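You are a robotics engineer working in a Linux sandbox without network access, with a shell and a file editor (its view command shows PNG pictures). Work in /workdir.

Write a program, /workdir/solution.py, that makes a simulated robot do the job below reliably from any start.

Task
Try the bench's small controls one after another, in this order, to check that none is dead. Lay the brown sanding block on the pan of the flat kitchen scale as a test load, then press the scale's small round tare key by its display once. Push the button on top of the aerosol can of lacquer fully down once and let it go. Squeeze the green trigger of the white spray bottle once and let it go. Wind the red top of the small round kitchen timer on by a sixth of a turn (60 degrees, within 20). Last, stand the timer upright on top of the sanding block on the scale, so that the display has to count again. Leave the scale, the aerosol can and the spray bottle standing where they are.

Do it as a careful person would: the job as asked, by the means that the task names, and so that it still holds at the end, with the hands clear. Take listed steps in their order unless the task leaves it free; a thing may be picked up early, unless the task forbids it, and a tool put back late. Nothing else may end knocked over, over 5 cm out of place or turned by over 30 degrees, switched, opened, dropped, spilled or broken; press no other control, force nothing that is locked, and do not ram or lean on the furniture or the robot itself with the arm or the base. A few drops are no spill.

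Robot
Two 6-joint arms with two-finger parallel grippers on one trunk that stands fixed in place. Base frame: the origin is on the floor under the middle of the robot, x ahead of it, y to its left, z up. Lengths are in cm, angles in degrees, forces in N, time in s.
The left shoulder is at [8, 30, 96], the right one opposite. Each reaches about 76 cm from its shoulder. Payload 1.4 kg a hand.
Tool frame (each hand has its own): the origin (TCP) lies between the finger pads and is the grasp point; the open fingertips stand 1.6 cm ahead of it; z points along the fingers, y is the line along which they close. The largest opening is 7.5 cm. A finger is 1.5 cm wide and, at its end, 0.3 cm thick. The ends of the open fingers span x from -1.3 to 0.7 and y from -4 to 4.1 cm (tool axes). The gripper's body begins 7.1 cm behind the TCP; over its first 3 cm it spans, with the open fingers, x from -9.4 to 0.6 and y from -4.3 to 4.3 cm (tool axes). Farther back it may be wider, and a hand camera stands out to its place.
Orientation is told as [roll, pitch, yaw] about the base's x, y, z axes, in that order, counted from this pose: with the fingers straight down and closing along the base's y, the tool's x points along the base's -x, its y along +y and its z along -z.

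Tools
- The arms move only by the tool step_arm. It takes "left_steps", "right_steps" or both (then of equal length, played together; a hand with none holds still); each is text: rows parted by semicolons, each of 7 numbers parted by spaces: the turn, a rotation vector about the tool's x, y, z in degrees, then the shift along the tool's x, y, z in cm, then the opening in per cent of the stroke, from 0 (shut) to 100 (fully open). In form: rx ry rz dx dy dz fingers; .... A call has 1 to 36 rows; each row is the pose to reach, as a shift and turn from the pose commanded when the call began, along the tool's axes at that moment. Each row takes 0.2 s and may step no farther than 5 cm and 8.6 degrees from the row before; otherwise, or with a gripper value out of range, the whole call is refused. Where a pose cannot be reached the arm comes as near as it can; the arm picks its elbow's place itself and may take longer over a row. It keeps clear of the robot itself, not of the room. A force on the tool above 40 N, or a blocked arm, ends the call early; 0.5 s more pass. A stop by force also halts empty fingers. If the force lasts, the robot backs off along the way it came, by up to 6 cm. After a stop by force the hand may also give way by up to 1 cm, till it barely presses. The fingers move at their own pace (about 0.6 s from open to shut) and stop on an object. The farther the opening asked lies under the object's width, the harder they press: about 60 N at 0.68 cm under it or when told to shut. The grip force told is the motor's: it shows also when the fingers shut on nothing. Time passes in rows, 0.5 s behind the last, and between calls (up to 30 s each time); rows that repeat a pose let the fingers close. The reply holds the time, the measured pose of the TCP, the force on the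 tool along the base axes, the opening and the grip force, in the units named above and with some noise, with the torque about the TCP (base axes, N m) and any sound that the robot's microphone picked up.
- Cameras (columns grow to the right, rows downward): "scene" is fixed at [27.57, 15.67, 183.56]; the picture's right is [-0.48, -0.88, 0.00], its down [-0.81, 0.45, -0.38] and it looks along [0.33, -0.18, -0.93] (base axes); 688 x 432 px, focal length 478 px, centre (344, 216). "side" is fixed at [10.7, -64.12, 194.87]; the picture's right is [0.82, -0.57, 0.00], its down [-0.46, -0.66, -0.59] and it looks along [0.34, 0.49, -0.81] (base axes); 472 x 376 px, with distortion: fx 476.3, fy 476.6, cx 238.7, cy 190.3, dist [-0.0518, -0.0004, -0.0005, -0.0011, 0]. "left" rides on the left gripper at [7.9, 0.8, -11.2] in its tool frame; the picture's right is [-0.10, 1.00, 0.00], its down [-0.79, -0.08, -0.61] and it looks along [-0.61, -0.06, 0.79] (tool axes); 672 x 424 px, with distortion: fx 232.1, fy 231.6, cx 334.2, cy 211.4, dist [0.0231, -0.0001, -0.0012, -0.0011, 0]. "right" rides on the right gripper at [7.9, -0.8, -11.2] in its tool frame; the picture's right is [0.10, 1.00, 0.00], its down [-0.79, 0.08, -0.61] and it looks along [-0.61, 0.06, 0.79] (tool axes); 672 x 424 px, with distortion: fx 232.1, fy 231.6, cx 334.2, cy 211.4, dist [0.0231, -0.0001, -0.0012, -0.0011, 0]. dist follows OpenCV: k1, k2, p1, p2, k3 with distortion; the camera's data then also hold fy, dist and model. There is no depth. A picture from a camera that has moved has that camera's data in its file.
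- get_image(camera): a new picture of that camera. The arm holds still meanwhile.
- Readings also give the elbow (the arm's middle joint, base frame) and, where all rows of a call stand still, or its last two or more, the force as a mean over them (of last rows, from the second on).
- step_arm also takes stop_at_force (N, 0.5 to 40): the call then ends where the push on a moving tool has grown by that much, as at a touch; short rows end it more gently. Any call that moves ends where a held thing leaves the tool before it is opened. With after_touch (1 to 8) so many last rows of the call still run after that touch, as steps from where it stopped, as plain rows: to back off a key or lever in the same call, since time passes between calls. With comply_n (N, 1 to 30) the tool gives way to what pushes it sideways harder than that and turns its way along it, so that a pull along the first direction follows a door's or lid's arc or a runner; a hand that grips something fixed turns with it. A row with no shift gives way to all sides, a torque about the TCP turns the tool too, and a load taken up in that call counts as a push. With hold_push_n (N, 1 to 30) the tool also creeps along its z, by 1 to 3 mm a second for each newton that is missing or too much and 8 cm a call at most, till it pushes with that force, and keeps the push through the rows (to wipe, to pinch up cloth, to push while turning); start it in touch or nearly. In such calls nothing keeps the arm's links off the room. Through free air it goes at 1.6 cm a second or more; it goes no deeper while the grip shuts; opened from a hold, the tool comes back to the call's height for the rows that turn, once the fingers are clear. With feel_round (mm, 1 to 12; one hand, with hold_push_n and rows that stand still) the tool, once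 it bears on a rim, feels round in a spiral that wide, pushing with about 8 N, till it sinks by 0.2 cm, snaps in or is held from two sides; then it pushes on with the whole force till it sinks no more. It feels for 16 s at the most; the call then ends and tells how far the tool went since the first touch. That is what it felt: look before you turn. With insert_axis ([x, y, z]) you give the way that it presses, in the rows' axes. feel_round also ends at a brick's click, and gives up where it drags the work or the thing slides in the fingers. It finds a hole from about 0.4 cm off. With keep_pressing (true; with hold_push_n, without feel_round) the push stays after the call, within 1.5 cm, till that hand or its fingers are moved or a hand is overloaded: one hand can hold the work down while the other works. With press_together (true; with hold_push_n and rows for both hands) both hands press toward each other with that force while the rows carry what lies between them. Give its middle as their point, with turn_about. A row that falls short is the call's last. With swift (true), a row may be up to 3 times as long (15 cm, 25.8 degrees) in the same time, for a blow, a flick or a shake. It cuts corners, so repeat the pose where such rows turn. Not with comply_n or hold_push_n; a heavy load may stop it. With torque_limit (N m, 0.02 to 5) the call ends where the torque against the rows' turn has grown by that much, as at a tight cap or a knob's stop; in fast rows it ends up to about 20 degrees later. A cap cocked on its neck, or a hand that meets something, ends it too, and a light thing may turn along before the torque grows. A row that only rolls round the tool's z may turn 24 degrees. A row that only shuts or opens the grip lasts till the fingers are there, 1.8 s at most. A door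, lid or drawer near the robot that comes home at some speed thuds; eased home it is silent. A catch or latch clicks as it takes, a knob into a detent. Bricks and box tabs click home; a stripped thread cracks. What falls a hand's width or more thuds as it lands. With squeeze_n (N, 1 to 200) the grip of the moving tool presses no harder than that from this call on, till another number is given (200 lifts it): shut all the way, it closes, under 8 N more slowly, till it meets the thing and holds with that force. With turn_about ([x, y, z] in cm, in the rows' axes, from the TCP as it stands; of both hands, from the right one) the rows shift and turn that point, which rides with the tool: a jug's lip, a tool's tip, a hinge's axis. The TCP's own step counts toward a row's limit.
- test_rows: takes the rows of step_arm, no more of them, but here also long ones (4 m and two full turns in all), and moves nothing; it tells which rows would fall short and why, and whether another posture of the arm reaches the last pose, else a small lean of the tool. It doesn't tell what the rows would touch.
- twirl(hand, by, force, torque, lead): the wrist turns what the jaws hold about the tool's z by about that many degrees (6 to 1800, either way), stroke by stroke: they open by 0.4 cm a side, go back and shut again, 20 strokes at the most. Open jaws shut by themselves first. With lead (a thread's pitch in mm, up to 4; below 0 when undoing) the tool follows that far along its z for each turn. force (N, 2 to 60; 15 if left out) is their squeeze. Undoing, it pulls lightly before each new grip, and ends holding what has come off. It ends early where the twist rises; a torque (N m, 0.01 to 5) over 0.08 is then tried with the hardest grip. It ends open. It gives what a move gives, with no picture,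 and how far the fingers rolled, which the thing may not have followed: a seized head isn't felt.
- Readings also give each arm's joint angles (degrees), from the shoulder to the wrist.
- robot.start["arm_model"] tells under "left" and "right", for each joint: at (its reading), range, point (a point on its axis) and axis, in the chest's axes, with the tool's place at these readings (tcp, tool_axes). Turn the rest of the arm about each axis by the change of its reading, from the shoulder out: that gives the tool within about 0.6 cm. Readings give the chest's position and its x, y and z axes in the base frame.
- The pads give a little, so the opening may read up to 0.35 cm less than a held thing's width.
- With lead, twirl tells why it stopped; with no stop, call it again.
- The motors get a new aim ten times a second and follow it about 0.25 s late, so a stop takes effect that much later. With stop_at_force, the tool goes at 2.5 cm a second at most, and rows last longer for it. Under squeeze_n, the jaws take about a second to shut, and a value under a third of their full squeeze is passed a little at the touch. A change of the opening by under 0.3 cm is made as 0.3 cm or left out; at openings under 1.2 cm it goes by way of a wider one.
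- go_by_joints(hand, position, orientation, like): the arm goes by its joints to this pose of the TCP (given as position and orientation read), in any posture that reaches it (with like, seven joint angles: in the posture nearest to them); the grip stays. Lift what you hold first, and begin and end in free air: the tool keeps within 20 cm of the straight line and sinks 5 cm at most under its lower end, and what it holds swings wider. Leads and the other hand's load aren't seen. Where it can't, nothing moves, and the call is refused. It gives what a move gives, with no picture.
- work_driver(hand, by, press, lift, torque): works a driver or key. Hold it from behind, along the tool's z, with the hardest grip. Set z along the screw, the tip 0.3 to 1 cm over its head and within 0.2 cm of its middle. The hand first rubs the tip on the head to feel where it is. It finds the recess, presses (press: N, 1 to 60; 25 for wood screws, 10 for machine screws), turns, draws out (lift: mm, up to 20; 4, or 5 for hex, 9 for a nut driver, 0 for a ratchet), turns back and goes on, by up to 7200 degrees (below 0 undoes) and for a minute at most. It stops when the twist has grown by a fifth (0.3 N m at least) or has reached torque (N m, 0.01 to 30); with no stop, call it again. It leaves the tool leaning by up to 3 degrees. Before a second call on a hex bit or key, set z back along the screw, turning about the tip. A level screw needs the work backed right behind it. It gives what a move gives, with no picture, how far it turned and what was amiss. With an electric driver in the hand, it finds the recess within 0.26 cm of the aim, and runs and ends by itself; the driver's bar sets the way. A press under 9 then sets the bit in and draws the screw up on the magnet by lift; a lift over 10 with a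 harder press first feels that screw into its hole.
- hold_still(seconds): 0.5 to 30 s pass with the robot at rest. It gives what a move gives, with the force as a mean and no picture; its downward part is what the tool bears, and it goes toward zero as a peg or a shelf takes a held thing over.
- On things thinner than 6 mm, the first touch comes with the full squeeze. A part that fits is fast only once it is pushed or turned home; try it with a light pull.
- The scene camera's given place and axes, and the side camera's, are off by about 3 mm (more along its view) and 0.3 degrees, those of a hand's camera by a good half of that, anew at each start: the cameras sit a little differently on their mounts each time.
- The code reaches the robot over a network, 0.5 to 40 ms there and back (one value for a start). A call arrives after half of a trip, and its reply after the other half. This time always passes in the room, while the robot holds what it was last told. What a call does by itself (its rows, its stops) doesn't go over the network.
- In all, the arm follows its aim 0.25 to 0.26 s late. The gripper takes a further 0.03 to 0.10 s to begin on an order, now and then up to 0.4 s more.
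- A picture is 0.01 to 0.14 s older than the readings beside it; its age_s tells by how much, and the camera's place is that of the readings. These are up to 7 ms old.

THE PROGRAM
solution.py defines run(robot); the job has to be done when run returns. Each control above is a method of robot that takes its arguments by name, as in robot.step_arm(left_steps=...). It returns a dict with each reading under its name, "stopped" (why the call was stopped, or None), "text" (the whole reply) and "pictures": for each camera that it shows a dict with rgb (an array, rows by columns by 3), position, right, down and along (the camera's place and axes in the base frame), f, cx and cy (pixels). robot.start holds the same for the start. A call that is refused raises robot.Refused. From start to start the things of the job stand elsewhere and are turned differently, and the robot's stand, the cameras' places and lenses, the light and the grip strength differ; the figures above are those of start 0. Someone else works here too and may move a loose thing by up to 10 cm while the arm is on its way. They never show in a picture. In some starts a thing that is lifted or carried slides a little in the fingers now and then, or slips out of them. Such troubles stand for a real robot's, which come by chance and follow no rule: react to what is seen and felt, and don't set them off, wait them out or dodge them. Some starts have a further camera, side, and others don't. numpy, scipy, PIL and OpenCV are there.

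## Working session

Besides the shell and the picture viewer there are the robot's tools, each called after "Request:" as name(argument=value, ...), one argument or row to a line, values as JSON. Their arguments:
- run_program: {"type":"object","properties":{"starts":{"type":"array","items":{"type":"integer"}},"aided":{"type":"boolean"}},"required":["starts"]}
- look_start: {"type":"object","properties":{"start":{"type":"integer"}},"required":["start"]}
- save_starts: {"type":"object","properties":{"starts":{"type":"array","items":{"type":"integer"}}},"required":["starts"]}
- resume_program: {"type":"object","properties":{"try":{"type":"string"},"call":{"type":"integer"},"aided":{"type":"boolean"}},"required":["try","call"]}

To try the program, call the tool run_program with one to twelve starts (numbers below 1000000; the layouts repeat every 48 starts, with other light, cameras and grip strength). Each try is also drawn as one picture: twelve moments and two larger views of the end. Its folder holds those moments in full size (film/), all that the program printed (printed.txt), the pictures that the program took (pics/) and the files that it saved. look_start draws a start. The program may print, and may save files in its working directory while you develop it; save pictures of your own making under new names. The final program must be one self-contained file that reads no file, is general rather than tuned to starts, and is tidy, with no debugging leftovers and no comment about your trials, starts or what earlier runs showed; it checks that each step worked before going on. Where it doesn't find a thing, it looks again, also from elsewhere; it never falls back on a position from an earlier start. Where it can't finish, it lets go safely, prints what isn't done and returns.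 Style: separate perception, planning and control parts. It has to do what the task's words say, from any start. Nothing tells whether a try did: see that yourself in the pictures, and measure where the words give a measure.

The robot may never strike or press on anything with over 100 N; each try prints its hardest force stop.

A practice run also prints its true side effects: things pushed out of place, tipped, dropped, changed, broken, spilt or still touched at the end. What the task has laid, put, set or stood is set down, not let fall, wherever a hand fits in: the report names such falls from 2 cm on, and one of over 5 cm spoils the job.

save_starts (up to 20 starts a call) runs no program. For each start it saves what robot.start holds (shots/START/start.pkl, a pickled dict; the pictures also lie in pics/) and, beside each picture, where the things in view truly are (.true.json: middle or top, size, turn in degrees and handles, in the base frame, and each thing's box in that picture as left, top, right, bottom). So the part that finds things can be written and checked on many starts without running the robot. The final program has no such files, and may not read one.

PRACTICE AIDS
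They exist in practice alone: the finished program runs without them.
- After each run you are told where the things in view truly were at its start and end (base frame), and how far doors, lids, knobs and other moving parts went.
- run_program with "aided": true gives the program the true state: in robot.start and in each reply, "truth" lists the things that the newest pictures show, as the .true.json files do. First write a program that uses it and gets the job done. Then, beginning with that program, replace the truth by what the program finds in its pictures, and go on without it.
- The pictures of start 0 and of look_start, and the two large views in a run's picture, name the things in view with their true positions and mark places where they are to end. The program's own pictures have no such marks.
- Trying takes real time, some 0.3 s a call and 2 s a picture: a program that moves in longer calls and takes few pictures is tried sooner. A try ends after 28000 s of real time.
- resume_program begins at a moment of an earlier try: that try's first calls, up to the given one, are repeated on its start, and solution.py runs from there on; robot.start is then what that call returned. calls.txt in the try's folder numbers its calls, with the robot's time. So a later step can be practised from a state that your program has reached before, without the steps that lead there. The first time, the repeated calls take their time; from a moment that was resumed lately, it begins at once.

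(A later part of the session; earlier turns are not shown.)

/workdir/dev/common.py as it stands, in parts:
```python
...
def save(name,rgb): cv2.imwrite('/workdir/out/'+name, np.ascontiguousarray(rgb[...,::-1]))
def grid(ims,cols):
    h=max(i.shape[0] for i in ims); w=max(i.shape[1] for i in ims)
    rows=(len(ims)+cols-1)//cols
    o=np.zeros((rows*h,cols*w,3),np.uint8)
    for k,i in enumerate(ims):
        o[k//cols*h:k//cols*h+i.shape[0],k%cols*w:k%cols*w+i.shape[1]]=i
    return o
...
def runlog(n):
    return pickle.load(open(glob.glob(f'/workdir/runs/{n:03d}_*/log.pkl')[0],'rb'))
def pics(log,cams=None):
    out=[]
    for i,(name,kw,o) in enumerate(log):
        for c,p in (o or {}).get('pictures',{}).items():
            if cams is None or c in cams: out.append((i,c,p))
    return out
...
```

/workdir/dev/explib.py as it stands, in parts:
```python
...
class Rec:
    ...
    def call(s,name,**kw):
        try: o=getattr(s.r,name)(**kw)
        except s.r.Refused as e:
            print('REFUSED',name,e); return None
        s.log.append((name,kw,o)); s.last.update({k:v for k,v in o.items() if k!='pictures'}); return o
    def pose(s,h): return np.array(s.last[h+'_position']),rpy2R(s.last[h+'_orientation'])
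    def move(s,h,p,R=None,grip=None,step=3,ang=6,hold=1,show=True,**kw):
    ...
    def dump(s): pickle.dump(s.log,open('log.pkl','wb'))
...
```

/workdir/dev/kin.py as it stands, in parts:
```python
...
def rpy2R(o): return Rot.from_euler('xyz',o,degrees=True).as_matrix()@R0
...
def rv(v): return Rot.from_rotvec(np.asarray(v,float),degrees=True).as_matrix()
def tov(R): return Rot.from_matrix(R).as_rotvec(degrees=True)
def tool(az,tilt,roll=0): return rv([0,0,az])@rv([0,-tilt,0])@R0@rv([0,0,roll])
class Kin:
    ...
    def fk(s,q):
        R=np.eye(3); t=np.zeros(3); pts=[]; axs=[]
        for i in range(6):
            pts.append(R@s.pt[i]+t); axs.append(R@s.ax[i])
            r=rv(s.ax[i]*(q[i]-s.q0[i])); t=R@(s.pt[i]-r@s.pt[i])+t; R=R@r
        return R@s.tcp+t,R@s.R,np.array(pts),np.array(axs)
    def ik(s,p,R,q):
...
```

View /workdir/out/z.png

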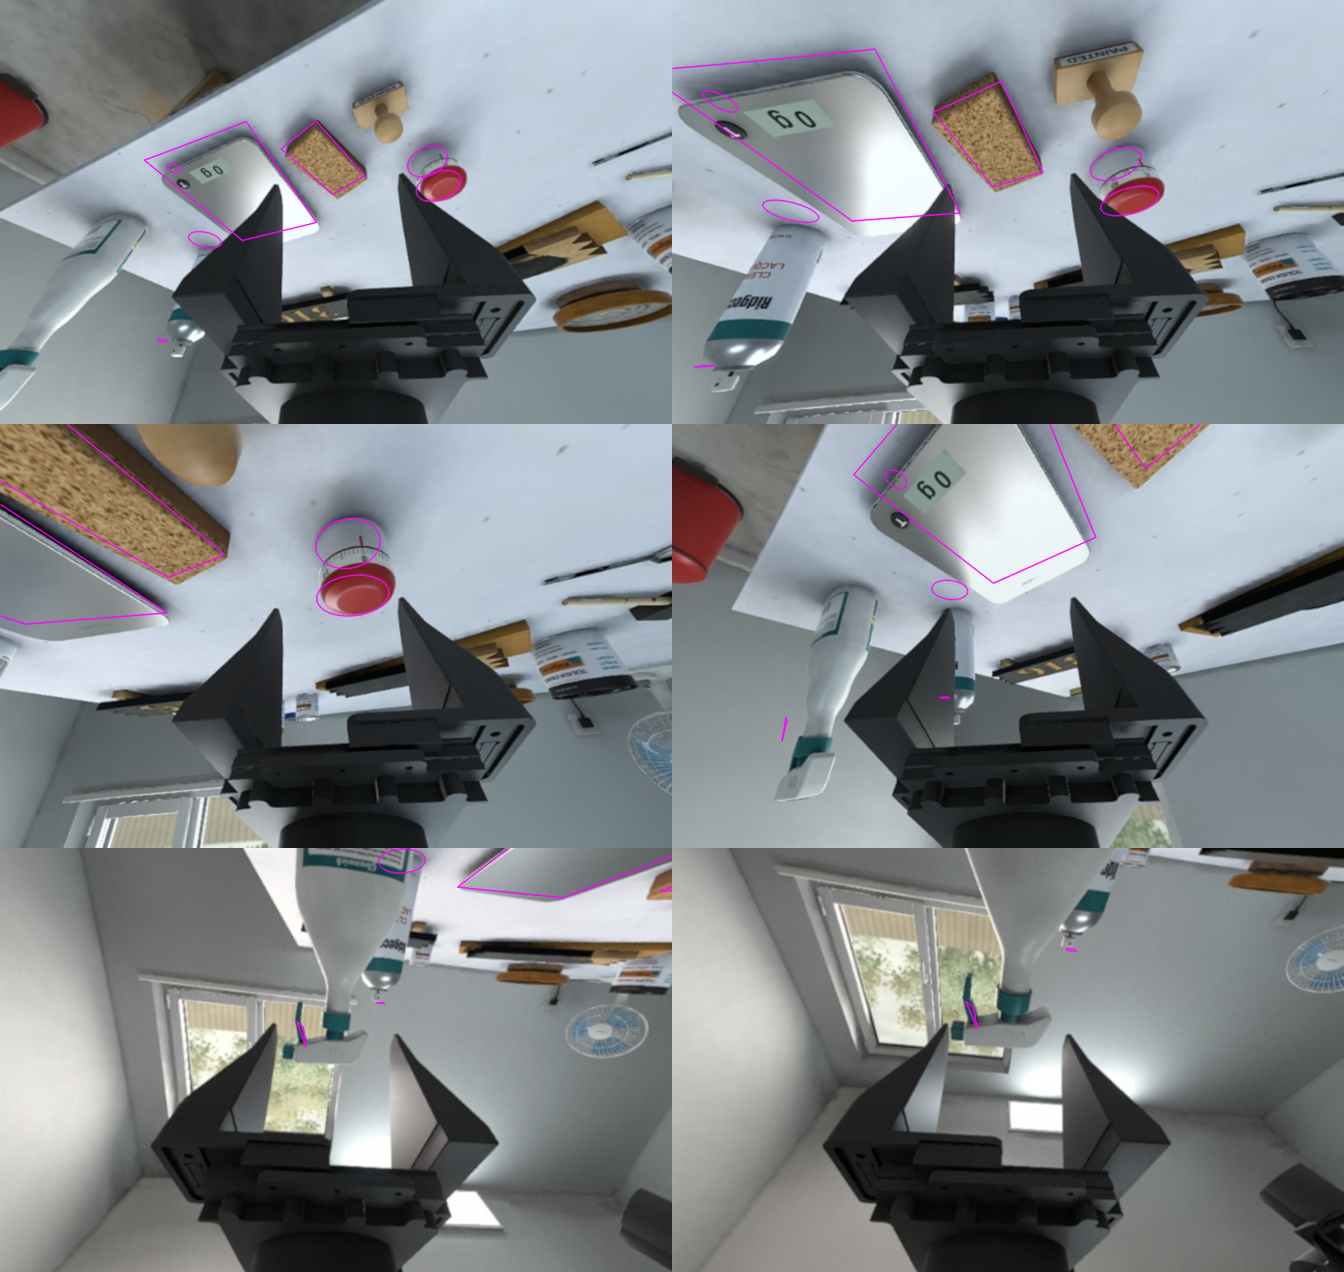

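View /workdir/out/z2.png

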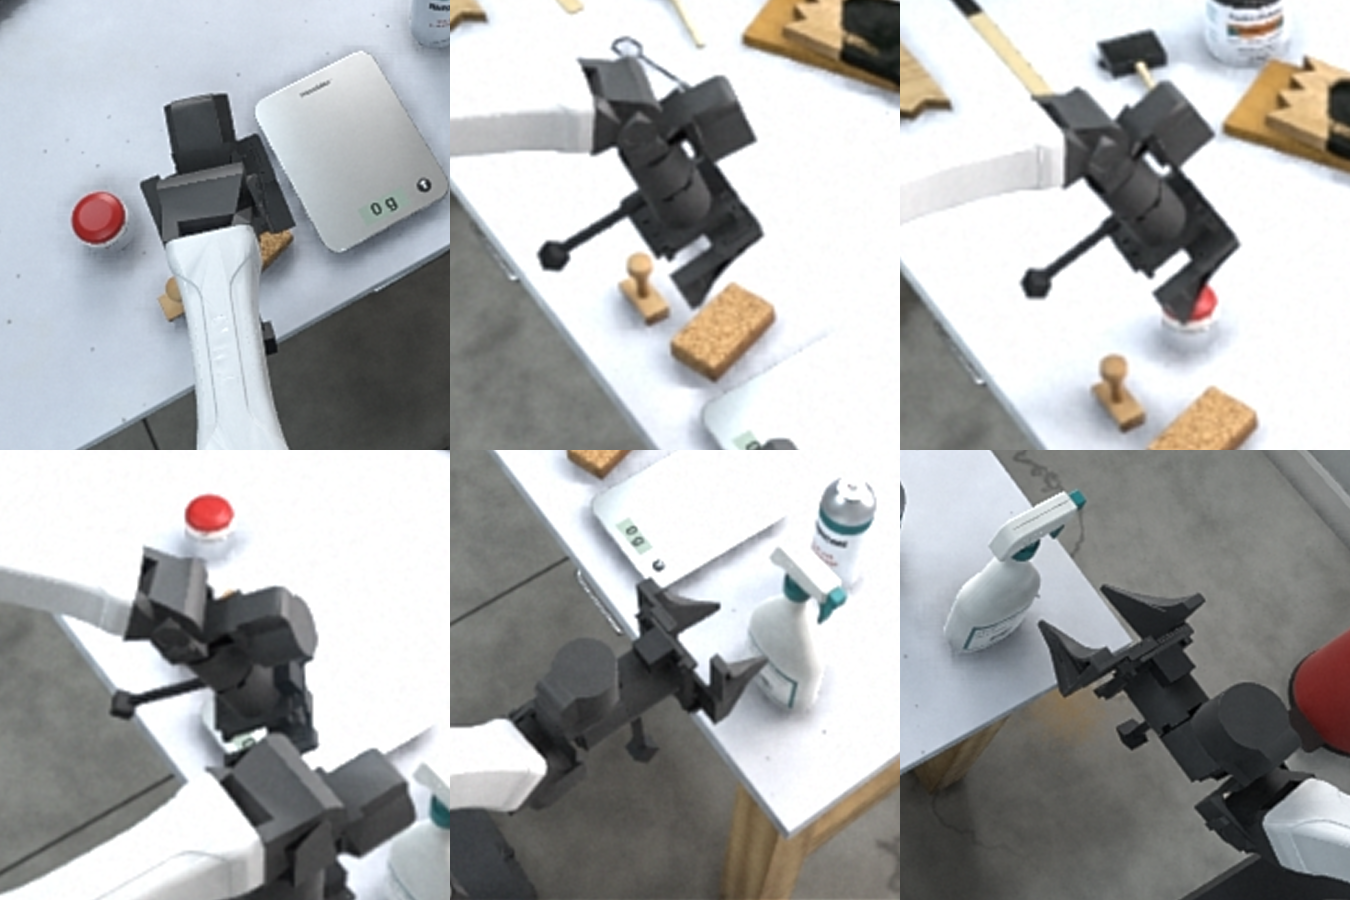

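```bash
cd /workdir; cat > dev/e2.py <<'E'
def run(robot):
    r=Rec(robot); rng=np.random.default_rng(1)
    K={h:Kin(robot.start,h) for h in('left','right')}
    def q(h): return np.array(r.last[h+'_joint angles'])[[0,1,3,4,5,6]]
    def go(h,p,R,**kw):
        qa=q(h); qc0,_=K[h].ik(*r.cmd[h],qa)
        o=r.move(h,p,R,show=False,**kw); qc,e=K[h].ik(*r.cmd[h],q(h))
        pf,Rf,_,_=K[h].fk(q(h)); pm,Rm=r.pose(h)
        np.set_printoptions(precision=1,suppress=True,linewidth=200,sign=' ',floatmode='fixed')
        print(h[0],'dcmd',qc-qc0,'moved',q(h)-qa,'lag',q(h)-qc,'perr',pm-p,'F',np.array(o[h+'_ft_force']),'fk %.2f'%np.linalg.norm(pf-pm),o['stopped'] or '')
    h='left'
    go(h,[39.8,30,98],tool(0,5))
    p=np.array([52,15,98.]); R=tool(-18,30)
    go(h,p,R); go(h,p,R,hold=5); r.call('hold_still',seconds=3); go(h,p,R)
    for d in [[0,0,-1]]*4+[[0,0,.5]]*8+[[0,.5,0]]*6+[[0,-.5,0]]*8+[[.5,0,0]]*6+[[-.5,0,0]]*6:
        p=p+d; go(h,p,R)
    for k in range(14):
        go(h,np.array([52,15,98.])+rng.normal(size=3)*[3,6,2],tool(-18+rng.normal()*12,35+rng.normal()*6,rng.normal()*12),step=[1,4.5][k%2])
    r.dump()
E
cat dev/kin.py dev/explib.py dev/e2.py > solution.py
```

```text
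(no output)
```

Request:
run_program(
  starts=[0],
)

```text
start 0: the program ran to its end; ended at 72 s after 57 calls; force stops 0; side effects: none; picture: runs/005_start0/film.png
truly, at the start (base frame, cm): sanding block middle [57.6, 15.8, 81.5], turned 18.0 degrees; kitchen scale pan top [61.8, 0.0, 81.8], turned -90.0 degrees; kitchen scale tare button middle [51.4, -5.5, 81.9], slid to -0.0 (shut 0.0, open 0.2); lacquer spray button middle [70.0, -18.0, 99.2], slid to -0.0 (shut 0.0, open 0.3); spray bottle trigger middle [55.0, -29.9, 102.5], turned to -0.0 degrees (shut 0.0, open 20.0); dial middle [65.3, 30.0, 84.8], turned to 0.0 degrees (shut 0.0, open 355.0); kitchen timer middle [65.3, 30.0, 81.7], turned -104.0 degrees; rubber stamp middle [53.0, 25.0, 83.9], turned -90.0 degrees; spray bottle middle [55.0, -26.3, 93.5], turned 90.0 degrees; kitchen scale middle [60.0, 0.0, 80.9], turned -90.0 degrees; middle table drawer middle [66.1, 50.0, 70.1], slid to 0.0 (shut 0.0, open 32.0); lacquer spray can middle [70.0, -18.0, 89.0], turned -90.0 degrees; right table drawer middle [66.1, -0.5, 70.1], slid to 0.0 (shut 0.0, open 32.0)
truly, at the end (base frame, cm): sanding block middle [57.6, 15.8, 81.5], turned 18.0 degrees; kitchen scale pan top [61.8, 0.0, 81.8], turned -90.0 degrees; kitchen scale tare button middle [51.4, -5.5, 81.9], slid to -0.0 (shut 0.0, open 0.2); lacquer spray button middle [70.0, -18.0, 99.2], slid to -0.0 (shut 0.0, open 0.3); spray bottle trigger middle [55.0, -29.9, 102.5], turned to -0.0 degrees (shut 0.0, open 20.0); dial middle [65.3, 30.0, 84.8], turned to 0.0 degrees (shut 0.0, open 355.0); kitchen timer middle [65.3, 30.0, 81.7], turned -104.0 degrees; rubber stamp middle [53.0, 25.0, 83.9], turned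 -90.0 degrees; kitchen scale middle [60.0, 0.0, 80.9], turned -90.0 degrees; spray bottle middle [55.0, -26.3, 93.5], turned 90.0 degrees; right table drawer middle [66.1, -0.5, 70.1], slid to 0.0 (shut 0.0, open 32.0); lacquer spray can middle [70.0, -18.0, 89.0], turned -90.0 degrees
truly, parts that move: kitchen scale tare button slides from 0 (shut) to 2 (open) mm: -0 at the start, -0 to -0 on the way, -0 at the end; lacquer spray button slides from 0 (shut) to 3 (open) mm: -0 at the start, -0 to -0 on the way, -0 at the end; spray bottle trigger turns from 0 (shut) to 20 (open) degrees: -0 at the start, -0 to -0 on the way, -0 at the end; dial turns from 0 (shut) to 355 (open) degrees: 0 at the start, 0 to 0 on the way, 0 at the end; middle table drawer slides from 0 (shut) to 320 (open) mm: 0 at the start, 0 to 0 on the way, 0 at the end; right table drawer slides from 0 (shut) to 320 (open) mm: 0 at the start, 0 to 0 on the way, 0 at the end
 [-0.2  0.9 -0.7  0.6 -0.3 -0.2] perr [ 0.1  0.1 -0.5] F [ 6.1 -1.0  2.2] fk 0.05 
l dcmd [-10.5  -9.7  16.3 -14.4 -16.5 -25.9] moved [-10.0  -9.7  16.3 -14.1 -15.7 -25.4] lag [ 0.3  0.9 -0.8  0.8  0.4  0.3] perr [-0.0 -0.2 -0.5] F [ 5.3 -0.4  1.3] fk 0.03 
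l dcmd [ 6.5 -2.3  1.1  3.7 16.3 18.9] moved [ 6.0 -2.5  1.9  2.3 15.8 18.2] lag [-0.1  0.7  0.1 -0.6 -0.1 -0.4] perr [ 0.3  0.0 -0.5] F [ 3.1  0.1 -1.3] fk 0.04 
l dcmd [ 5.8  2.0  1.1 -2.7  5.4 17.8] moved [ 5.6  0.9  1.0 -1.6  5.0 17.7] lag [-0.3 -0.4  0.0  0.5 -0.5 -0.5] perr [-0.1  0.3  0.2] F [-2.6  2.1 -0.6] fk 0.06 
l dcmd [  1.0  -6.3   9.7 -11.4  -5.4 -23.4] moved [  1.1  -4.9   9.2 -11.5  -4.6 -22.7] lag [-0.2  1.0 -0.5  0.4  0.3  0.3] perr [ 0.2  0.2 -0.5] F [ 4.3 -1.4  0.3] fk 0.02 
l dcmd [14.9  4.6 -8.6 11.2  7.7 20.2] moved [14.9  3.5 -8.0 10.5  7.3 19.4] lag [-0.2 -0.2  0.0 -0.3 -0.0 -0.5] perr [ 0.2  0.1  0.2] F [-2.1  2.4 -1.6] fk 0.04 
l dcmd [-10.0  31.7 -49.1  18.9  12.1  10.6] moved [ -9.5  31.2 -48.6  19.6  11.7  11.1] lag [ 0.3 -0.7  0.5  0.4 -0.4 -0.0] perr [-0.4 -0.2  0.2] F [-11.9   6.7  -5.2] fk 0.02 
l dcmd [  2.6 -10.2  12.0   5.1 -14.3   0.3] moved [  2.3  -8.6  11.5   4.5 -13.7   0.4] lag [ 0.0  1.0  0.0 -0.3  0.2  0.0] perr [ 0.1 -0.0 -0.8] F [ 6.1 -4.1  2.1] fk 0.03 
l dcmd [ -4.8 -11.4  22.1 -18.6  -1.4  -7.1] moved [ -4.4 -11.4  21.8 -18.1  -1.2  -6.7] lag [ 0.4  1.0 -0.3  0.3  0.4  0.4] perr [-0.0 -0.2 -0.6] F [ 5.8 -3.0  0.8] fk 0.08 
l dcmd [-16.6  -5.9   8.2  -5.1 -16.9 -22.0] moved [-16.7  -6.2   8.6  -5.5 -16.7 -22.0] lag [ 0.4  0.7  0.1 -0.1  0.6  0.4] perr [ 0.0 -0.2 -0.5] F [ 4.6 -1.5  1.1] fk 0.04 
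l dcmd [ 15.8  35.2 -67.4  42.4  15.0  18.3] moved [ 15.3  30.5 -61.8  39.0  14.3  17.5] lag [-0.1 -4.1  5.6 -3.5 -0.1 -0.3] perr [ 0.2  0.1  1.2] F [-6.5  3.3 -1.1] fk 0.04 
l dcmd [-10.5 -34.2  70.4 -43.6 -13.1 -17.8] moved [-10.2 -29.6  64.9 -40.0 -12.6 -17.1] lag [ 0.2  0.5  0.1  0.1  0.4  0.4] perr [-0.1 -0.0 -0.5] F [ 7.1 -1.2  2.5] fk 0.01 
l dcmd [ -1.6  -5.6  14.0 -15.8   8.3  10.2] moved [ -1.7  -5.4  13.4 -15.2   7.7   9.4] lag [ 0.1  0.7 -0.5  0.8 -0.2 -0.5] perr [-0.1 -0.1 -0.5] F [ 4.6 -1.4  0.8] fk 0.02 
l dcmd [  0.7  -0.9 -11.5  21.9   5.0  21.0] moved [  0.4  -1.1 -10.0  20.4   4.9  21.0] lag [-0.2  0.6  1.0 -0.7 -0.3 -0.4] perr [-0.1  0.2 -0.9] F [ 0.8  0.3 -1.6] fk 0.06 
l dcmd [  7.7  19.9 -34.5  22.3  -0.9  -3.7] moved [  7.6  18.7 -35.4  22.7  -0.7  -3.3] lag [-0.4 -0.7  0.1 -0.3 -0.1 -0.0] perr [ 0.2  0.3  0.5] F [-7.2  2.1 -2.8] fk 0.05
```

```bash
cd /workdir; cat $(ls -d runs/* | tail -1)/printed.txt
```

```text
l dcmd [  0.2  -6.8 -12.7  14.9   0.3   0.2] moved [  0.2  -6.3 -12.2  15.1   0.1   0.1] lag [-0.1  0.6  0.4  0.2 -0.2 -0.2] perr [-0.2  0.0 -0.4] F [ 0.2  0.5 -1.1] fk 0.04 
l dcmd [ 18.1   9.9 -11.2 -23.7   0.0   0.1] moved [ 18.3   8.5 -10.8 -23.8   0.3   1.0] lag [ 0.2 -0.8  0.8  0.1  0.1  0.8] perr [-0.4 -0.0  0.1] F [-3.0  1.6 -1.6] fk 0.05 
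l dcmd [-0.0 -0.0  0.0 -0.0 -0.0 -0.0] moved [ 0.0  0.0  0.0 -0.1  0.0  0.0] lag [ 0.2 -0.8  0.8  0.0  0.1  0.8] perr [-0.4  0.0  0.1] F [-3.2  1.3 -0.6] fk 0.08 
l dcmd [ 0.0  0.0 -0.0  0.0  0.0  0.0] moved [ 0.0  0.1  0.0  0.0  0.0  0.0] lag [ 0.2 -0.7  0.8  0.0  0.1  0.8] perr [-0.3 -0.0  0.1] F [-2.3  1.0  0.8] fk 0.06 
l dcmd [-0.0 -0.2  2.5 -2.4 -0.0 -0.0] moved [-0.3  0.0  1.7 -2.3 -0.1 -0.4] lag [-0.1 -0.5 -0.0  0.1 -0.0  0.4] perr [-0.0  0.1  0.4] F [-4.7  0.7 -0.3] fk 0.04 
l dcmd [-0.0 -0.1  2.3 -2.3 -0.0 -0.0] moved [ 0.2  0.0  2.0 -1.9  0.0  0.0] lag [ 0.1 -0.5 -0.4  0.5 -0.0  0.4] perr [-0.0 -0.1  0.5] F [ 0.6 -0.3  1.3] fk 0.04 
l dcmd [ 0.0  0.0  2.2 -2.2  0.0  0.0] moved [ 0.0  0.1  2.5 -2.3  0.0  0.0] lag [ 0.1 -0.4 -0.1  0.4 -0.0  0.4] perr [-0.1  0.0  0.4] F [ 2.0 -0.5  1.7] fk 0.07 
l dcmd [-0.0  0.1  2.1 -2.2 -0.0 -0.0] moved [ 0.0  0.0  2.0 -2.2  0.0  0.0] lag [ 0.1 -0.6 -0.1  0.4 -0.0  0.4] perr [-0.1 -0.0  0.5] F [ 1.1 -0.1  1.9] fk 0.05 
l dcmd [-0.0 -0.1 -1.0  1.1  0.0 -0.0] moved [ 0.1  0.0 -0.5  0.6  0.0  0.0] lag [ 0.2 -0.5  0.4 -0.1 -0.0  0.4] perr [-0.1 -0.1  0.2] F [-5.7  1.8 -1.8] fk 0.07 
l dcmd [ 0.0 -0.1 -1.0  1.1  0.0  0.0] moved [-0.1  0.0 -0.8  0.7  0.0  0.0] lag [ 0.1 -0.4  0.6 -0.5 -0.0  0.4] perr [-0.1 -0.0  0.0] F [-4.5  1.7 -1.3] fk 0.03 
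l dcmd [ 0.0 -0.0 -1.1  1.1  0.0  0.0] moved [ 0.1  0.0 -1.0  1.2  0.0  0.0] lag [ 0.2 -0.4  0.7 -0.4 -0.0  0.4] perr [-0.1 -0.1 -0.0] F [-6.9  2.2 -3.0] fk 0.08 
l dcmd [-0.0 -0.0 -1.1  1.1 -0.0 -0.0] moved [-0.2 -0.1 -1.3  1.1  0.0 -0.1] lag [-0.0 -0.5  0.5 -0.4 -0.0  0.3] perr [-0.0  0.0  0.1] F [-4.3  1.8 -1.5] fk 0.04 
l dcmd [ 0.0  0.0 -1.2  1.1  0.0  0.0] moved [ 0.0  0.0 -1.3  1.4  0.0  0.0] lag [-0.0 -0.5  0.4 -0.2 -0.0  0.3] perr [-0.0  0.0  0.2] F [-4.2  0.5 -2.0] fk 0.04 
l dcmd [ 0.0  0.0 -1.2  1.2  0.0  0.0] moved [ 0.0  0.0 -0.9  1.0  0.0  0.0] lag [-0.0 -0.5  0.7 -0.3 -0.0  0.3] perr [-0.1  0.0  0.1] F [-3.9  0.9 -2.8] fk 0.04 
l dcmd [-0.0  0.1 -1.2  1.2 -0.0 -0.0] moved [ 0.1  0.0 -1.0  0.8  0.0  0.0] lag [ 0.1 -0.6  0.9 -0.7 -0.0  0.3] perr [-0.1  0.0  0.1] F [-5.3  1.0 -1.8] fk 0.07 
l dcmd [ 0.0  0.1 -1.3  1.2  0.0  0.0] moved [-0.1  0.0 -1.1  1.0  0.0  0.0] lag [-0.0 -0.7  1.1 -0.9 -0.0  0.3] perr [-0.1  0.1  0.0] F [-5.6  1.5 -1.9] fk 0.07 
l dcmd [-0.6 -0.4  0.6 -0.2 -0.3 -0.5] moved [-0.4  0.0  0.0  0.1 -0.1 -0.5] lag [ 0.2 -0.3  0.5 -0.6  0.2  0.3] perr [ 0.0 -0.1  0.0] F [-0.5 -0.5 -1.2] fk 0.04 
l dcmd [-0.6 -0.4  0.6 -0.2 -0.3 -0.5] moved [-0.6  0.0  0.3  0.0 -0.3 -0.4] lag [ 0.2  0.1  0.2 -0.4  0.2  0.4] perr [ 0.0 -0.2 -0.1] F [ 4.5 -1.1  1.2] fk 0.02 
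l dcmd [-0.6 -0.4  0.5 -0.2 -0.3 -0.5] moved [-0.6 -0.1  1.1 -0.1 -0.3 -0.6] lag [ 0.2  0.3  0.8 -0.3  0.2  0.4] perr [-0.1 -0.1 -0.6] F [ 4.4 -1.8  0.8] fk 0.06 
l dcmd [-0.6 -0.3  0.5 -0.2 -0.3 -0.6] moved [-0.9 -0.1  0.0  0.0 -0.4 -0.7] lag [-0.0  0.6  0.3 -0.2  0.1  0.2] perr [ 0.0  0.0 -0.6] F [ 3.3 -0.9 -0.1] fk 0.03 
l dcmd [-0.6 -0.3  0.5 -0.1 -0.3 -0.6] moved [-0.6 -0.2  0.3  0.0 -0.3 -0.5] lag [ 0.0  0.7  0.1 -0.0  0.2  0.3] perr [ 0.0  0.0 -0.6] F [ 5.3 -1.6  1.5] fk 0.04 
l dcmd [-0.6 -0.3  0.5 -0.1 -0.3 -0.6] moved [-0.6 -0.1  0.0  0.0 -0.3 -0.6] lag [ 0.1  0.9 -0.4  0.1  0.2  0.2] perr [ 0.1 -0.0 -0.6] F [ 5.7 -2.3  1.7] fk 0.05 
l dcmd [ 0.6  0.3 -0.5  0.1  0.3  0.6] moved [ 0.3  0.0  0.0  0.0  0.0  0.1] lag [-0.3  0.6  0.1 -0.0 -0.1 -0.2] perr [ 0.1  0.2 -0.6] F [ 2.0  1.0  0.0] fk 0.07 
l dcmd [ 0.6  0.3 -0.5  0.1  0.3  0.6] moved [ 0.6  0.0  0.0 -0.1  0.1  0.4] lag [-0.3  0.3  0.6 -0.3 -0.4 -0.4] perr [-0.0  0.2 -0.6] F [ 3.7 -0.1  0.9] fk 0.08 
l dcmd [ 0.6  0.3 -0.5  0.2  0.3  0.6] moved [ 0.6  0.0  0.0  0.0  0.2  0.6] lag [-0.4 -0.1  1.1 -0.4 -0.5 -0.3] perr [-0.2  0.3 -0.6] F [-1.5  0.8 -2.4] fk 0.08 
l dcmd [ 0.6  0.4 -0.5  0.2  0.3  0.5] moved [ 0.6  0.1 -0.7  0.1  0.3  0.5] lag [-0.4 -0.3  0.9 -0.5 -0.5 -0.4] perr [-0.1  0.3 -0.2] F [-4.4  1.1 -1.8] fk 0.05 
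l dcmd [ 0.6  0.4 -0.6  0.2  0.3  0.5] moved [ 0.8  0.0 -0.6  0.0  0.4  0.6] lag [-0.2 -0.7  0.9 -0.7 -0.4 -0.3] perr [-0.0  0.1  0.1] F [-5.6  1.3 -1.2] fk 0.03 
l dcmd [ 0.6  0.4 -0.6  0.2  0.3  0.5] moved [ 0.6  0.4 -0.3  0.0  0.3  0.6] lag [-0.2 -0.7  1.2 -0.9 -0.4 -0.2] perr [-0.1  0.1  0.0] F [-4.9  1.6 -2.2] fk 0.03 
l dcmd [ 0.6  0.4 -0.6  0.2  0.3  0.5] moved [ 0.6  0.6 -1.2  0.4  0.3  0.4] lag [-0.3 -0.5  0.6 -0.7 -0.4 -0.4] perr [ 0.1  0.2  0.1] F [-5.5  2.4 -2.5] fk 0.08 
l dcmd [ 0.6  0.4 -0.7  0.2  0.3  0.5] moved [ 0.6  0.3 -0.5  0.3  0.3  0.6] lag [-0.3 -0.7  0.8 -0.6 -0.4 -0.3] perr [ 0.0  0.2  0.2] F [-4.7  1.7 -2.1] fk 0.06 
l dcmd [-0.2  1.3 -2.0  0.7 -0.1 -0.2] moved [-0.1  1.2 -1.8  0.6  0.0  0.0] lag [-0.2 -0.7  0.9 -0.7 -0.3 -0.1] perr [-0.0  0.1  0.2] F [-7.9  3.2 -3.3] fk 0.04 
l dcmd [-0.2  1.3 -2.0  0.7 -0.1 -0.2] moved [-0.1  1.2 -2.1  0.8 -0.1  0.0] lag [-0.1 -0.8  0.9 -0.7 -0.3  0.1] perr [-0.1  0.0  0.2] F [-5.5  2.5 -3.2] fk 0.05 
l dcmd [-0.2  1.3 -2.1  0.8 -0.1 -0.2] moved [-0.1  1.6 -2.4  0.8  0.0 -0.1] lag [ 0.0 -0.6  0.6 -0.6 -0.2  0.1] perr [ 0.0 -0.1  0.2] F [-5.1  1.8 -2.7] fk 0.02 
l dcmd [-0.2  1.4 -2.2  0.8 -0.1 -0.2] moved [-0.1  1.0 -1.6  0.6  0.0  0.0] lag [ 0.1 -1.0  1.2 -0.9 -0.1  0.3] perr [-0.2 -0.2  0.2] F [-6.7  1.6 -2.6] fk 0.03 
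l dcmd [-0.2  1.4 -2.3  0.9 -0.1 -0.2] moved [-0.1  1.4 -2.4  1.0  0.0  0.0] lag [ 0.2 -1.0  1.2 -0.8 -0.0  0.5] perr [-0.1 -0.2  0.3] F [-6.0  1.4 -2.5] fk 0.04 
l dcmd [-0.2  1.5 -2.5  1.0 -0.1 -0.2] moved [-0.1  1.5 -2.4  0.8  0.0 -0.1] lag [ 0.3 -1.0  1.3 -1.0  0.1  0.5] perr [-0.2 -0.3  0.2] F [-7.7  1.3 -3.8] fk 0.07 
l dcmd [ 0.2 -1.5  2.5 -1.0  0.1  0.2] moved [ 0.0  0.0  1.3 -0.2  0.0  0.0] lag [ 0.1  0.5  0.1 -0.2 -0.0  0.4] perr [ 0.0 -0.2 -0.5] F [ 4.1 -2.4  1.6] fk 0.06 
l dcmd [ 0.2 -1.4  2.3 -0.9  0.1  0.2] moved [ 0.1 -0.9  2.1 -0.5  0.0  0.0] lag [ 0.0  1.0 -0.2  0.2 -0.1  0.2] perr [-0.0 -0.0 -0.8] F [ 6.4 -2.0  1.1] fk 0.06 
l dcmd [ 0.2 -1.4  2.2 -0.8  0.1  0.2] moved [ 0.1 -1.5  2.1 -0.8  0.0  0.0] lag [-0.1  0.9 -0.3  0.3 -0.2  0.0] perr [ 0.0  0.0 -0.7] F [ 5.6 -1.8  1.3] fk 0.06 
l dcmd [ 0.2 -1.3  2.1 -0.8  0.1  0.2] moved [ 0.1 -1.4  2.1 -0.6  0.1  0.0] lag [-0.2  0.9 -0.3  0.4 -0.2 -0.1] perr [ 0.0  0.1 -0.7] F [ 6.2 -1.2  1.8] fk 0.05 
l dcmd [ 0.2 -1.3  2.0 -0.7  0.1  0.2] moved [ 0.0 -1.3  1.7 -0.5  0.0  0.0] lag [-0.4  0.9 -0.7  0.7 -0.3 -0.3] perr [ 0.0  0.2 -0.5] F [ 5.5 -0.7  2.4] fk 0.04 
l dcmd [ 0.2 -1.3  2.0 -0.7  0.1  0.2] moved [ 0.4 -1.2  1.9 -0.8  0.1  0.3] lag [-0.2  0.9 -0.7  0.6 -0.3 -0.2] perr [ 0.1  0.1 -0.5] F [ 6.1 -1.0  2.2] fk 0.05 
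l dcmd [-10.5  -9.7  16.3 -14.4 -16.5 -25.9] moved [-10.0  -9.7  16.3 -14.1 -15.7 -25.4] lag [ 0.3  0.9 -0.8  0.8  0.4  0.3] perr [-0.0 -0.2 -0.5] F [ 5.3 -0.4  1.3] fk 0.03 
l dcmd [ 6.5 -2.3  1.1  3.7 16.3 18.9] moved [ 6.0 -2.5  1.9  2.3 15.8 18.2] lag [-0.1  0.7  0.1 -0.6 -0.1 -0.4] perr [ 0.3  0.0 -0.5] F [ 3.1  0.1 -1.3] fk 0.04 
l dcmd [ 5.8  2.0  1.1 -2.7  5.4 17.8] moved [ 5.6  0.9  1.0 -1.6  5.0 17.7] lag [-0.3 -0.4  0.0  0.5 -0.5 -0.5] perr [-0.1  0.3  0.2] F [-2.6  2.1 -0.6] fk 0.06 
l dcmd [  1.0  -6.3   9.7 -11.4  -5.4 -23.4] moved [  1.1  -4.9   9.2 -11.5  -4.6 -22.7] lag [-0.2  1.0 -0.5  0.4  0.3  0.3] perr [ 0.2  0.2 -0.5] F [ 4.3 -1.4  0.3] fk 0.02 
l dcmd [14.9  4.6 -8.6 11.2  7.7 20.2] moved [14.9  3.5 -8.0 10.5  7.3 19.4] lag [-0.2 -0.2  0.0 -0.3 -0.0 -0.5] perr [ 0.2  0.1  0.2] F [-2.1  2.4 -1.6] fk 0.04 
l dcmd [-10.0  31.7 -49.1  18.9  12.1  10.6] moved [ -9.5  31.2 -48.6  19.6  11.7  11.1] lag [ 0.3 -0.7  0.5  0.4 -0.4 -0.0] perr [-0.4 -0.2  0.2] F [-11.9   6.7  -5.2] fk 0.02 
l dcmd [  2.6 -10.2  12.0   5.1 -14.3   0.3] moved [  2.3  -8.6  11.5   4.5 -13.7   0.4] lag [ 0.0  1.0  0.0 -0.3  0.2  0.0] perr [ 0.1 -0.0 -0.8] F [ 6.1 -4.1  2.1] fk 0.03 
l dcmd [ -4.8 -11.4  22.1 -18.6  -1.4  -7.1] moved [ -4.4 -11.4  21.8 -18.1  -1.2  -6.7] lag [ 0.4  1.0 -0.3  0.3  0.4  0.4] perr [-0.0 -0.2 -0.6] F [ 5.8 -3.0  0.8] fk 0.08 
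l dcmd [-16.6  -5.9   8.2  -5.1 -16.9 -22.0] moved [-16.7  -6.2   8.6  -5.5 -16.7 -22.0] lag [ 0.4  0.7  0.1 -0.1  0.6  0.4] perr [ 0.0 -0.2 -0.5] F [ 4.6 -1.5  1.1] fk 0.04 
l dcmd [ 15.8  35.2 -67.4  42.4  15.0  18.3] moved [ 15.3  30.5 -61.8  39.0  14.3  17.5] lag [-0.1 -4.1  5.6 -3.5 -0.1 -0.3] perr [ 0.2  0.1  1.2] F [-6.5  3.3 -1.1] fk 0.04 
l dcmd [-10.5 -34.2  70.4 -43.6 -13.1 -17.8] moved [-10.2 -29.6  64.9 -40.0 -12.6 -17.1] lag [ 0.2  0.5  0.1  0.1  0.4  0.4] perr [-0.1 -0.0 -0.5] F [ 7.1 -1.2  2.5] fk 0.01 
l dcmd [ -1.6  -5.6  14.0 -15.8   8.3  10.2] moved [ -1.7  -5.4  13.4 -15.2   7.7   9.4] lag [ 0.1  0.7 -0.5  0.8 -0.2 -0.5] perr [-0.1 -0.1 -0.5] F [ 4.6 -1.4  0.8] fk 0.02 
l dcmd [  0.7  -0.9 -11.5  21.9   5.0  21.0] moved [  0.4  -1.1 -10.0  20.4   4.9  21.0] lag [-0.2  0.6  1.0 -0.7 -0.3 -0.4] perr [-0.1  0.2 -0.9] F [ 0.8  0.3 -1.6] fk 0.06 
l dcmd [  7.7  19.9 -34.5  22.3  -0.9  -3.7] moved [  7.6  18.7 -35.4  22.7  -0.7  -3.3] lag [-0.4 -0.7  0.1 -0.3 -0.1 -0.0] perr [ 0.2  0.3  0.5] F [-7.2  2.1 -2.8] fk 0.05 
```

```bash
cd /workdir; cat > dev/explib.py <<'E'
import pickle
np.set_printoptions(precision=2,suppress=True,linewidth=220)
LOG=open('out.txt','w')
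def say(*a): print(*a,file=LOG,flush=True)
class Rec:
    def __init__(s,robot):
        s.r=robot; s.log=[('start',{},robot.start)]; s.last=dict(robot.start)
        s.cmd={h:(np.array(s.last[h+'_position']),rpy2R(s.last[h+'_orientation'])) for h in('left','right')}
        s.grip={'left':100,'right':100}; s.K={h:Kin(robot.start,h) for h in('left','right')}
    def call(s,name,**kw):
        try: o=getattr(s.r,name)(**kw)
        except s.r.Refused as e:
            say('REFUSED',name,e); return None
        s.log.append((name,kw,o)); s.last.update({k:v for k,v in o.items() if k!='pictures'}); return o
    def pose(s,h): return np.array(s.last[h+'_position']),rpy2R(s.last[h+'_orientation'])
    def q(s,h): return np.array(s.last[h+'_joint angles'])[[0,1,3,4,5,6]]
    def rows(s,h,poses,hold=1,show=True,**kw):
        p0,Ra=s.cmd[h]
        poses=list(poses)+[poses[-1]]*hold
        rows=[np.r_[tov(Ra.T@R@np.eye(3)),Ra.T@(p-p0),s.grip[h]] for p,R in poses]
        _,e=s.K[h].ik(*poses[-1],s.q(h))
        if e>.05: say('UNREACHABLE',e)
        o=s.call('step_arm',**{h+'_steps':';'.join(' '.join('%.3f'%x for x in r) for r in rows)},**kw)
        s.cmd[h]=poses[-1]
        if show or o['stopped']: s.show(h,o)
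        if o['stopped']: s.cmd[h]=s.pose(h)
        return o
    def move(s,h,p=None,R=None,grip=None,step=3,ang=6,hold=1,show=True,**kw):
        p0,Ra=s.cmd[h]; p=p0 if p is None else np.array(p,float); R=Ra if R is None else R
        if grip is not None: s.grip[h]=grip
        d=p-p0; w=tov(Ra.T@R)
        n=int(max(1,np.ceil(np.linalg.norm(d)/step),np.ceil(np.linalg.norm(w)/ang)))
        return s.rows(h,[(p0+d*k/n,Ra@rv(w*k/n)) for k in range(1,n+1)],hold,show,**kw)
    def by(s,h,d,**kw): return s.move(h,s.cmd[h][0]+d,**kw)
    def servo(s,h,p,R,n=3,**kw):
        s.move(h,p,R,show=False,**kw)
        for k in range(n):
            pm,Rm=s.pose(h)
            if np.linalg.norm(pm-p)<.12: break
            s.move(h,s.cmd[h][0]+.8*(p-pm),show=False)
        say('servo',np.array(p),'err',s.pose(h)[0]-p,'q',s.q(h))
    def show(s,h,o):
        pm,Rm=s.pose(h); p,R=s.cmd[h]
        ex={k:v for k,v in o.items() if not k.startswith(('left_','right_','chest','left joints','right joints')) and k not in('text','pictures','truth','time_s') and v}
        say(h[0],o['time_s'],'at',pm,'lag',(pm-p),tov(Rm@R.T).round(1),'F',o[h+'_ft_force'],'T',o[h+'_ft_torque'],'op',o[h+'_opening'],o[h+'_grip_force'],ex or '',s.watch(o))
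    watch=lambda s,o:''
    def pic(s,*cams):
        for c in cams: o=s.call('get_image',camera=c)
        return o
    def dump(s): pickle.dump(s.log,open('log.pkl','wb'))
def T(o,name):
    for t in o['truth']:
        if t['name']==name: return t
    return {}
E
cat > dev/e3.py <<'E'
def run(robot):
    r=Rec(robot); S=robot.start; h='left'
    r.watch=lambda o:('dial',T(o,'dial').get('now'),'yaw',T(o,'kitchen timer').get('yaw'),T(o,'kitchen timer').get('centre'))
    c=np.array(T(S,'dial')['centre']); c[2]=85.3
    r.move(h,[42,32,97],tool(0,15))
    R=tool(-2,42)
    r.move(h,c-R[:,2]*6+[0,0,4],R); r.pic('left','scene')
    r.servo(h,c-R[:,2]*5,R); r.pic('left')
    r.servo(h,c,R,step=1.5); r.pic('left','side')
    r.move(h,grip=0,hold=5,squeeze_n=20); r.pic('left')
    for k in range(4):
        p0,R0_=r.cmd[h]
        r.rows(h,[(p0,rv([0,0,-3*j])@R0_) for j in range(1,6)]); r.pic('left','scene'); r.show(h,r.call('hold_still',seconds=.5))
    r.move(h,grip=100,hold=3); r.pic('left')
    r.by(h,-r.cmd[h][1][:,2]*5+[0,0,2]); r.pic('left','scene')
    for k in range(3): r.show(h,r.call('hold_still',seconds=10)); r.pic('left')
    r.dump()
E
cat dev/kin.py dev/explib.py dev/e3.py > solution.py
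```

```text
(no output)
```

Request:
run_program(
  starts=[0],
  aided=true,
)

```text
start 0: the program ran to its end; ended at 59 s after 43 calls; force stops 0; side effects: none; picture: runs/006_start0/film.png
truly, at the start (base frame, cm): sanding block middle [57.6, 15.8, 81.5], turned 18.0 degrees; kitchen scale pan top [61.8, 0.0, 81.8], turned -90.0 degrees; kitchen scale tare button middle [51.4, -5.5, 81.9], slid to -0.0 (shut 0.0, open 0.2); lacquer spray button middle [70.0, -18.0, 99.2], slid to -0.0 (shut 0.0, open 0.3); spray bottle trigger middle [55.0, -29.9, 102.5], turned to -0.0 degrees (shut 0.0, open 20.0); dial middle [65.3, 30.0, 84.8], turned to 0.0 degrees (shut 0.0, open 355.0); kitchen timer middle [65.3, 30.0, 81.7], turned -104.0 degrees; rubber stamp middle [53.0, 25.0, 83.9], turned -90.0 degrees; spray bottle middle [55.0, -26.3, 93.5], turned 90.0 degrees; kitchen scale middle [60.0, 0.0, 80.9], turned -90.0 degrees; middle table drawer middle [66.1, 50.0, 70.1], slid to 0.0 (shut 0.0, open 32.0); lacquer spray can middle [70.0, -18.0, 89.0], turned -90.0 degrees; right table drawer middle [66.1, -0.5, 70.1], slid to 0.0 (shut 0.0, open 32.0)
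truly, at the end (base frame, cm): sanding block middle [57.6, 15.8, 81.5], turned 18.0 degrees; kitchen scale pan top [61.8, 0.0, 81.8], turned -90.0 degrees; kitchen scale tare button middle [51.4, -5.5, 81.9], slid to -0.0 (shut 0.0, open 0.2); lacquer spray button middle [70.0, -18.0, 99.2], slid to -0.0 (shut 0.0, open 0.3); spray bottle trigger middle [55.0, -29.9, 102.5], turned to -0.0 degrees (shut 0.0, open 20.0); dial middle [64.2, 29.5, 84.8], turned to 1.0 degrees (shut 0.0, open 355.0); kitchen timer middle [64.2, 29.5, 81.7], turned -154.0 degrees; rubber stamp middle [53.0, 25.0, 83.9], turned -90.0 degrees; spray bottle middle [55.0, -26.3, 93.5], turned 90.0 degrees; middle table drawer middle [66.1, 50.0, 70.1], slid to 0.0 (shut 0.0, open 32.0); kitchen scale middle [60.0, 0.0, 80.9], turned -90.0 degrees; paint can key middle [75.0, 59.8, 80.3], turned -78.0 degrees; right table drawer middle [66.1, -0.5, 70.1], slid to 0.0 (shut 0.0, open 32.0); lacquer spray can middle [70.0, -18.0, 89.0], turned -90.0 degrees; half-painted plaque middle [103.7, 39.1, 82.8], turned -68.0 degrees; scrap pine board middle [104.9, 39.9, 80.9], turned -68.0 degrees
truly, parts that move: kitchen scale tare button slides from 0 (shut) to 2 (open) mm: -0 at the start, -0 to -0 on the way, -0 at the end; lacquer spray button slides from 0 (shut) to 3 (open) mm: -0 at the start, -0 to -0 on the way, -0 at the end; spray bottle trigger turns from 0 (shut) to 20 (open) degrees: -0 at the start, -0 to -0 on the way, -0 at the end; dial turns from 0 (shut) to 355 (open) degrees: 0 at the start, 0 to 4.3 on the way, 1 at the end; middle table drawer slides from 0 (shut) to 320 (open) mm: 0 at the start, 0 to 0 on the way, 0 at the end; right table drawer slides from 0 (shut)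 to 320 (open) mm: 0 at the start, 0 to 0 on the way, 0 at the end
```

```bash
cd /workdir; cat $(ls -d runs/* | tail -1)/out.txt
```

```text
l 1.4 at [41.86 31.86 96.47] lag [-0.14 -0.14 -0.53] [-0.   0.9  0.2] F [0.9, -0.4, -0.8] T [-0.01, -0.04, 0.06] op 7.49 0.1  ('dial', 0.0, 'yaw', -104.0, [65.3, 30.0, 81.7])
l 3.5 at [60.97 30.35 93.96] lag [-0.32  0.21  0.2 ] [0.4 0.1 0.1] F [-2.3, 0.6, -0.3] T [-0.01, 0.07, 0.0] op 7.49 0.0  ('dial', 0.0, 'yaw', -104.0, [65.3, 30.0, 81.7])
servo [61.96 30.12 89.02] err [ 0.    0.1  -0.03] q [-0.5 39.2 80.2 18.1 88.6 -2. ]
servo [65.3 30.  85.3] err [-0.13 -0.11 -0.13] q [-0.1 49.5 71.  17.2 88.6 -1.8]
l 13.6 at [65.23 29.89 85.19] lag [0.09 0.16 0.54] [ 0.1 -0.4 -0.1] F [-5.2, 0.8, -0.6] T [-0.05, -0.05, -0.07] op 6.12 16.4  ('dial', 3.4, 'yaw', -102.0, [65.2, 30.0, 81.7])
l 15.3 at [65.19 29.67 85.21] lag [ 0.05 -0.06  0.56] [ 0.2 -0.6  0.3] F [-9.2, -1.2, -0.2] T [0.07, -0.05, 0.09] op 6.12 16.2  ('dial', 3.8, 'yaw', -116.0, [65.2, 29.4, 81.7])
l 16.4 at [65.19 29.69 85.22] lag [ 0.05 -0.04  0.57] [ 0.2 -0.7  0.3] F [-4.5, -0.4, 0.8] T [0.1, -0.03, 0.11] op 6.12 16.6  ('dial', 3.8, 'yaw', -116.0, [65.2, 29.4, 81.7])
l 18.1 at [65.15 29.89 85.15] lag [0.01 0.16 0.5 ] [ 0.6 -0.5  0.6] F [-5.9, -0.9, -0.2] T [0.05, 0.01, 0.12] op 6.12 16.5  ('dial', 4.1, 'yaw', -131.0, [65.2, 29.6, 81.8])
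l 19.1 at [65.16 29.89 85.14] lag [0.02 0.16 0.49] [ 0.6 -0.5  0.6] F [-5.5, -0.3, 0.6] T [0.03, -0.03, 0.1] op 6.12 16.2  ('dial', 4.1, 'yaw', -131.0, [65.2, 29.6, 81.8])
l 20.9 at [65.19 29.95 85.11] lag [0.05 0.22 0.46] [ 0.7 -0.5  0.5] F [-7.5, -1.5, 0.0] T [0.05, -0.03, 0.02] op 6.12 16.3  ('dial', 4.2, 'yaw', -146.0, [65.3, 29.6, 81.8])
l 21.9 at [65.19 29.95 85.11] lag [0.05 0.22 0.46] [ 0.7 -0.5  0.5] F [-7.6, -1.3, 0.1] T [0.1, -0.09, 0.05] op 6.12 16.2  ('dial', 4.2, 'yaw', -146.0, [65.3, 29.6, 81.8])
UNREACHABLE 1.2287758070321164
l 23.4 at [67.13 30.12 88.3 ] lag [1.99 0.39 3.65] [ 1.  -7.4  4.8] F [-5.3, -0.9, 4.8] T [0.04, 0.12, 0.05] op 6.12 16.3 {'left hand out of reach, approached as far as the arm can': "row 5 (row 5: the arm can't take that pose from this posture; short by 0.1 cm and 5.0 degrees)"} ('dial', 4.3, 'yaw', -156.0, [65.0, 29.6, 81.7])
l 24.5 at [65.35 29.89 85.19] lag [0.21 0.16 0.54] [ 0.5 -1.2  4.6] F [-8.2, -1.9, -0.3] T [0.0, -0.12, 0.01] op 6.12 16.0  ('dial', 4.3, 'yaw', -156.0, [64.6, 29.5, 81.8])
UNREACHABLE 1.1934522786439516
l 26.0 at [65.21 29.88 85.32] lag [0.07 0.15 0.67] [ 0.4 -1.   4.7] F [-5.8, -0.7, 1.8] T [0.06, -0.12, -0.04] op 7.49 0.1  ('dial', 3.9, 'yaw', -156.0, [64.5, 29.5, 81.7])
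UNREACHABLE 1.8509618894461772
l 27.2 at [62.47 32.06 86.23] lag [-1.1  -0.62 -4.14] [-0.3  4.1  4.9] F [0.2, -0.2, -2.9] T [0.06, 0.08, 0.06] op 7.49 0.0 {'left hand out of reach, approached as far as the arm can': "row 3 (row 3: the arm can't take that pose from this posture; short by 1.1 cm and 0.0 degrees)"} ('dial', 3.4, 'yaw', -154.0, [64.2, 29.5, 81.7])
l 37.7 at [63.04 32.19 87.99] lag [-0.53 -0.49 -2.38] [-0.   1.6  5. ] F [1.3, -0.7, -2.4] T [0.01, 0.09, 0.04] op 7.49 0.1  ('dial', 2.4, 'yaw', -154.0, [64.2, 29.5, 81.7])
l 48.3 at [63.03 32.2  88.04] lag [-0.54 -0.48 -2.33] [-0.1  1.4  5.1] F [1.8, -0.6, -1.4] T [0.06, 0.09, 0.06] op 7.49 0.0  ('dial', 1.3, 'yaw', -154.0, [64.2, 29.5, 81.7])
l 58.8 at [63.05 32.18 88.11] lag [-0.52 -0.5  -2.26] [-0.1  1.4  5. ] F [0.9, 0.0, -2.0] T [0.03, 0.1, 0.06] op 7.49 0.2  ('dial', 1.0, 'yaw', -154.0, [64.2, 29.5, 81.7])
```

```bash
cd /workdir/dev; python3 -c "
from common import *
L=runlog(6)
P=pics(L[1:],['left'])
ims=[cv2.resize(P[k][2]['rgb'][::-1,::-1][130:330,230:450],None,fx=2,fy=2,interpolation=cv2.INTER_CUBIC) for k in (0,1,2,3,5,8)]
save('z.png',grid(ims,3))
"
```

```text
(no output)
```

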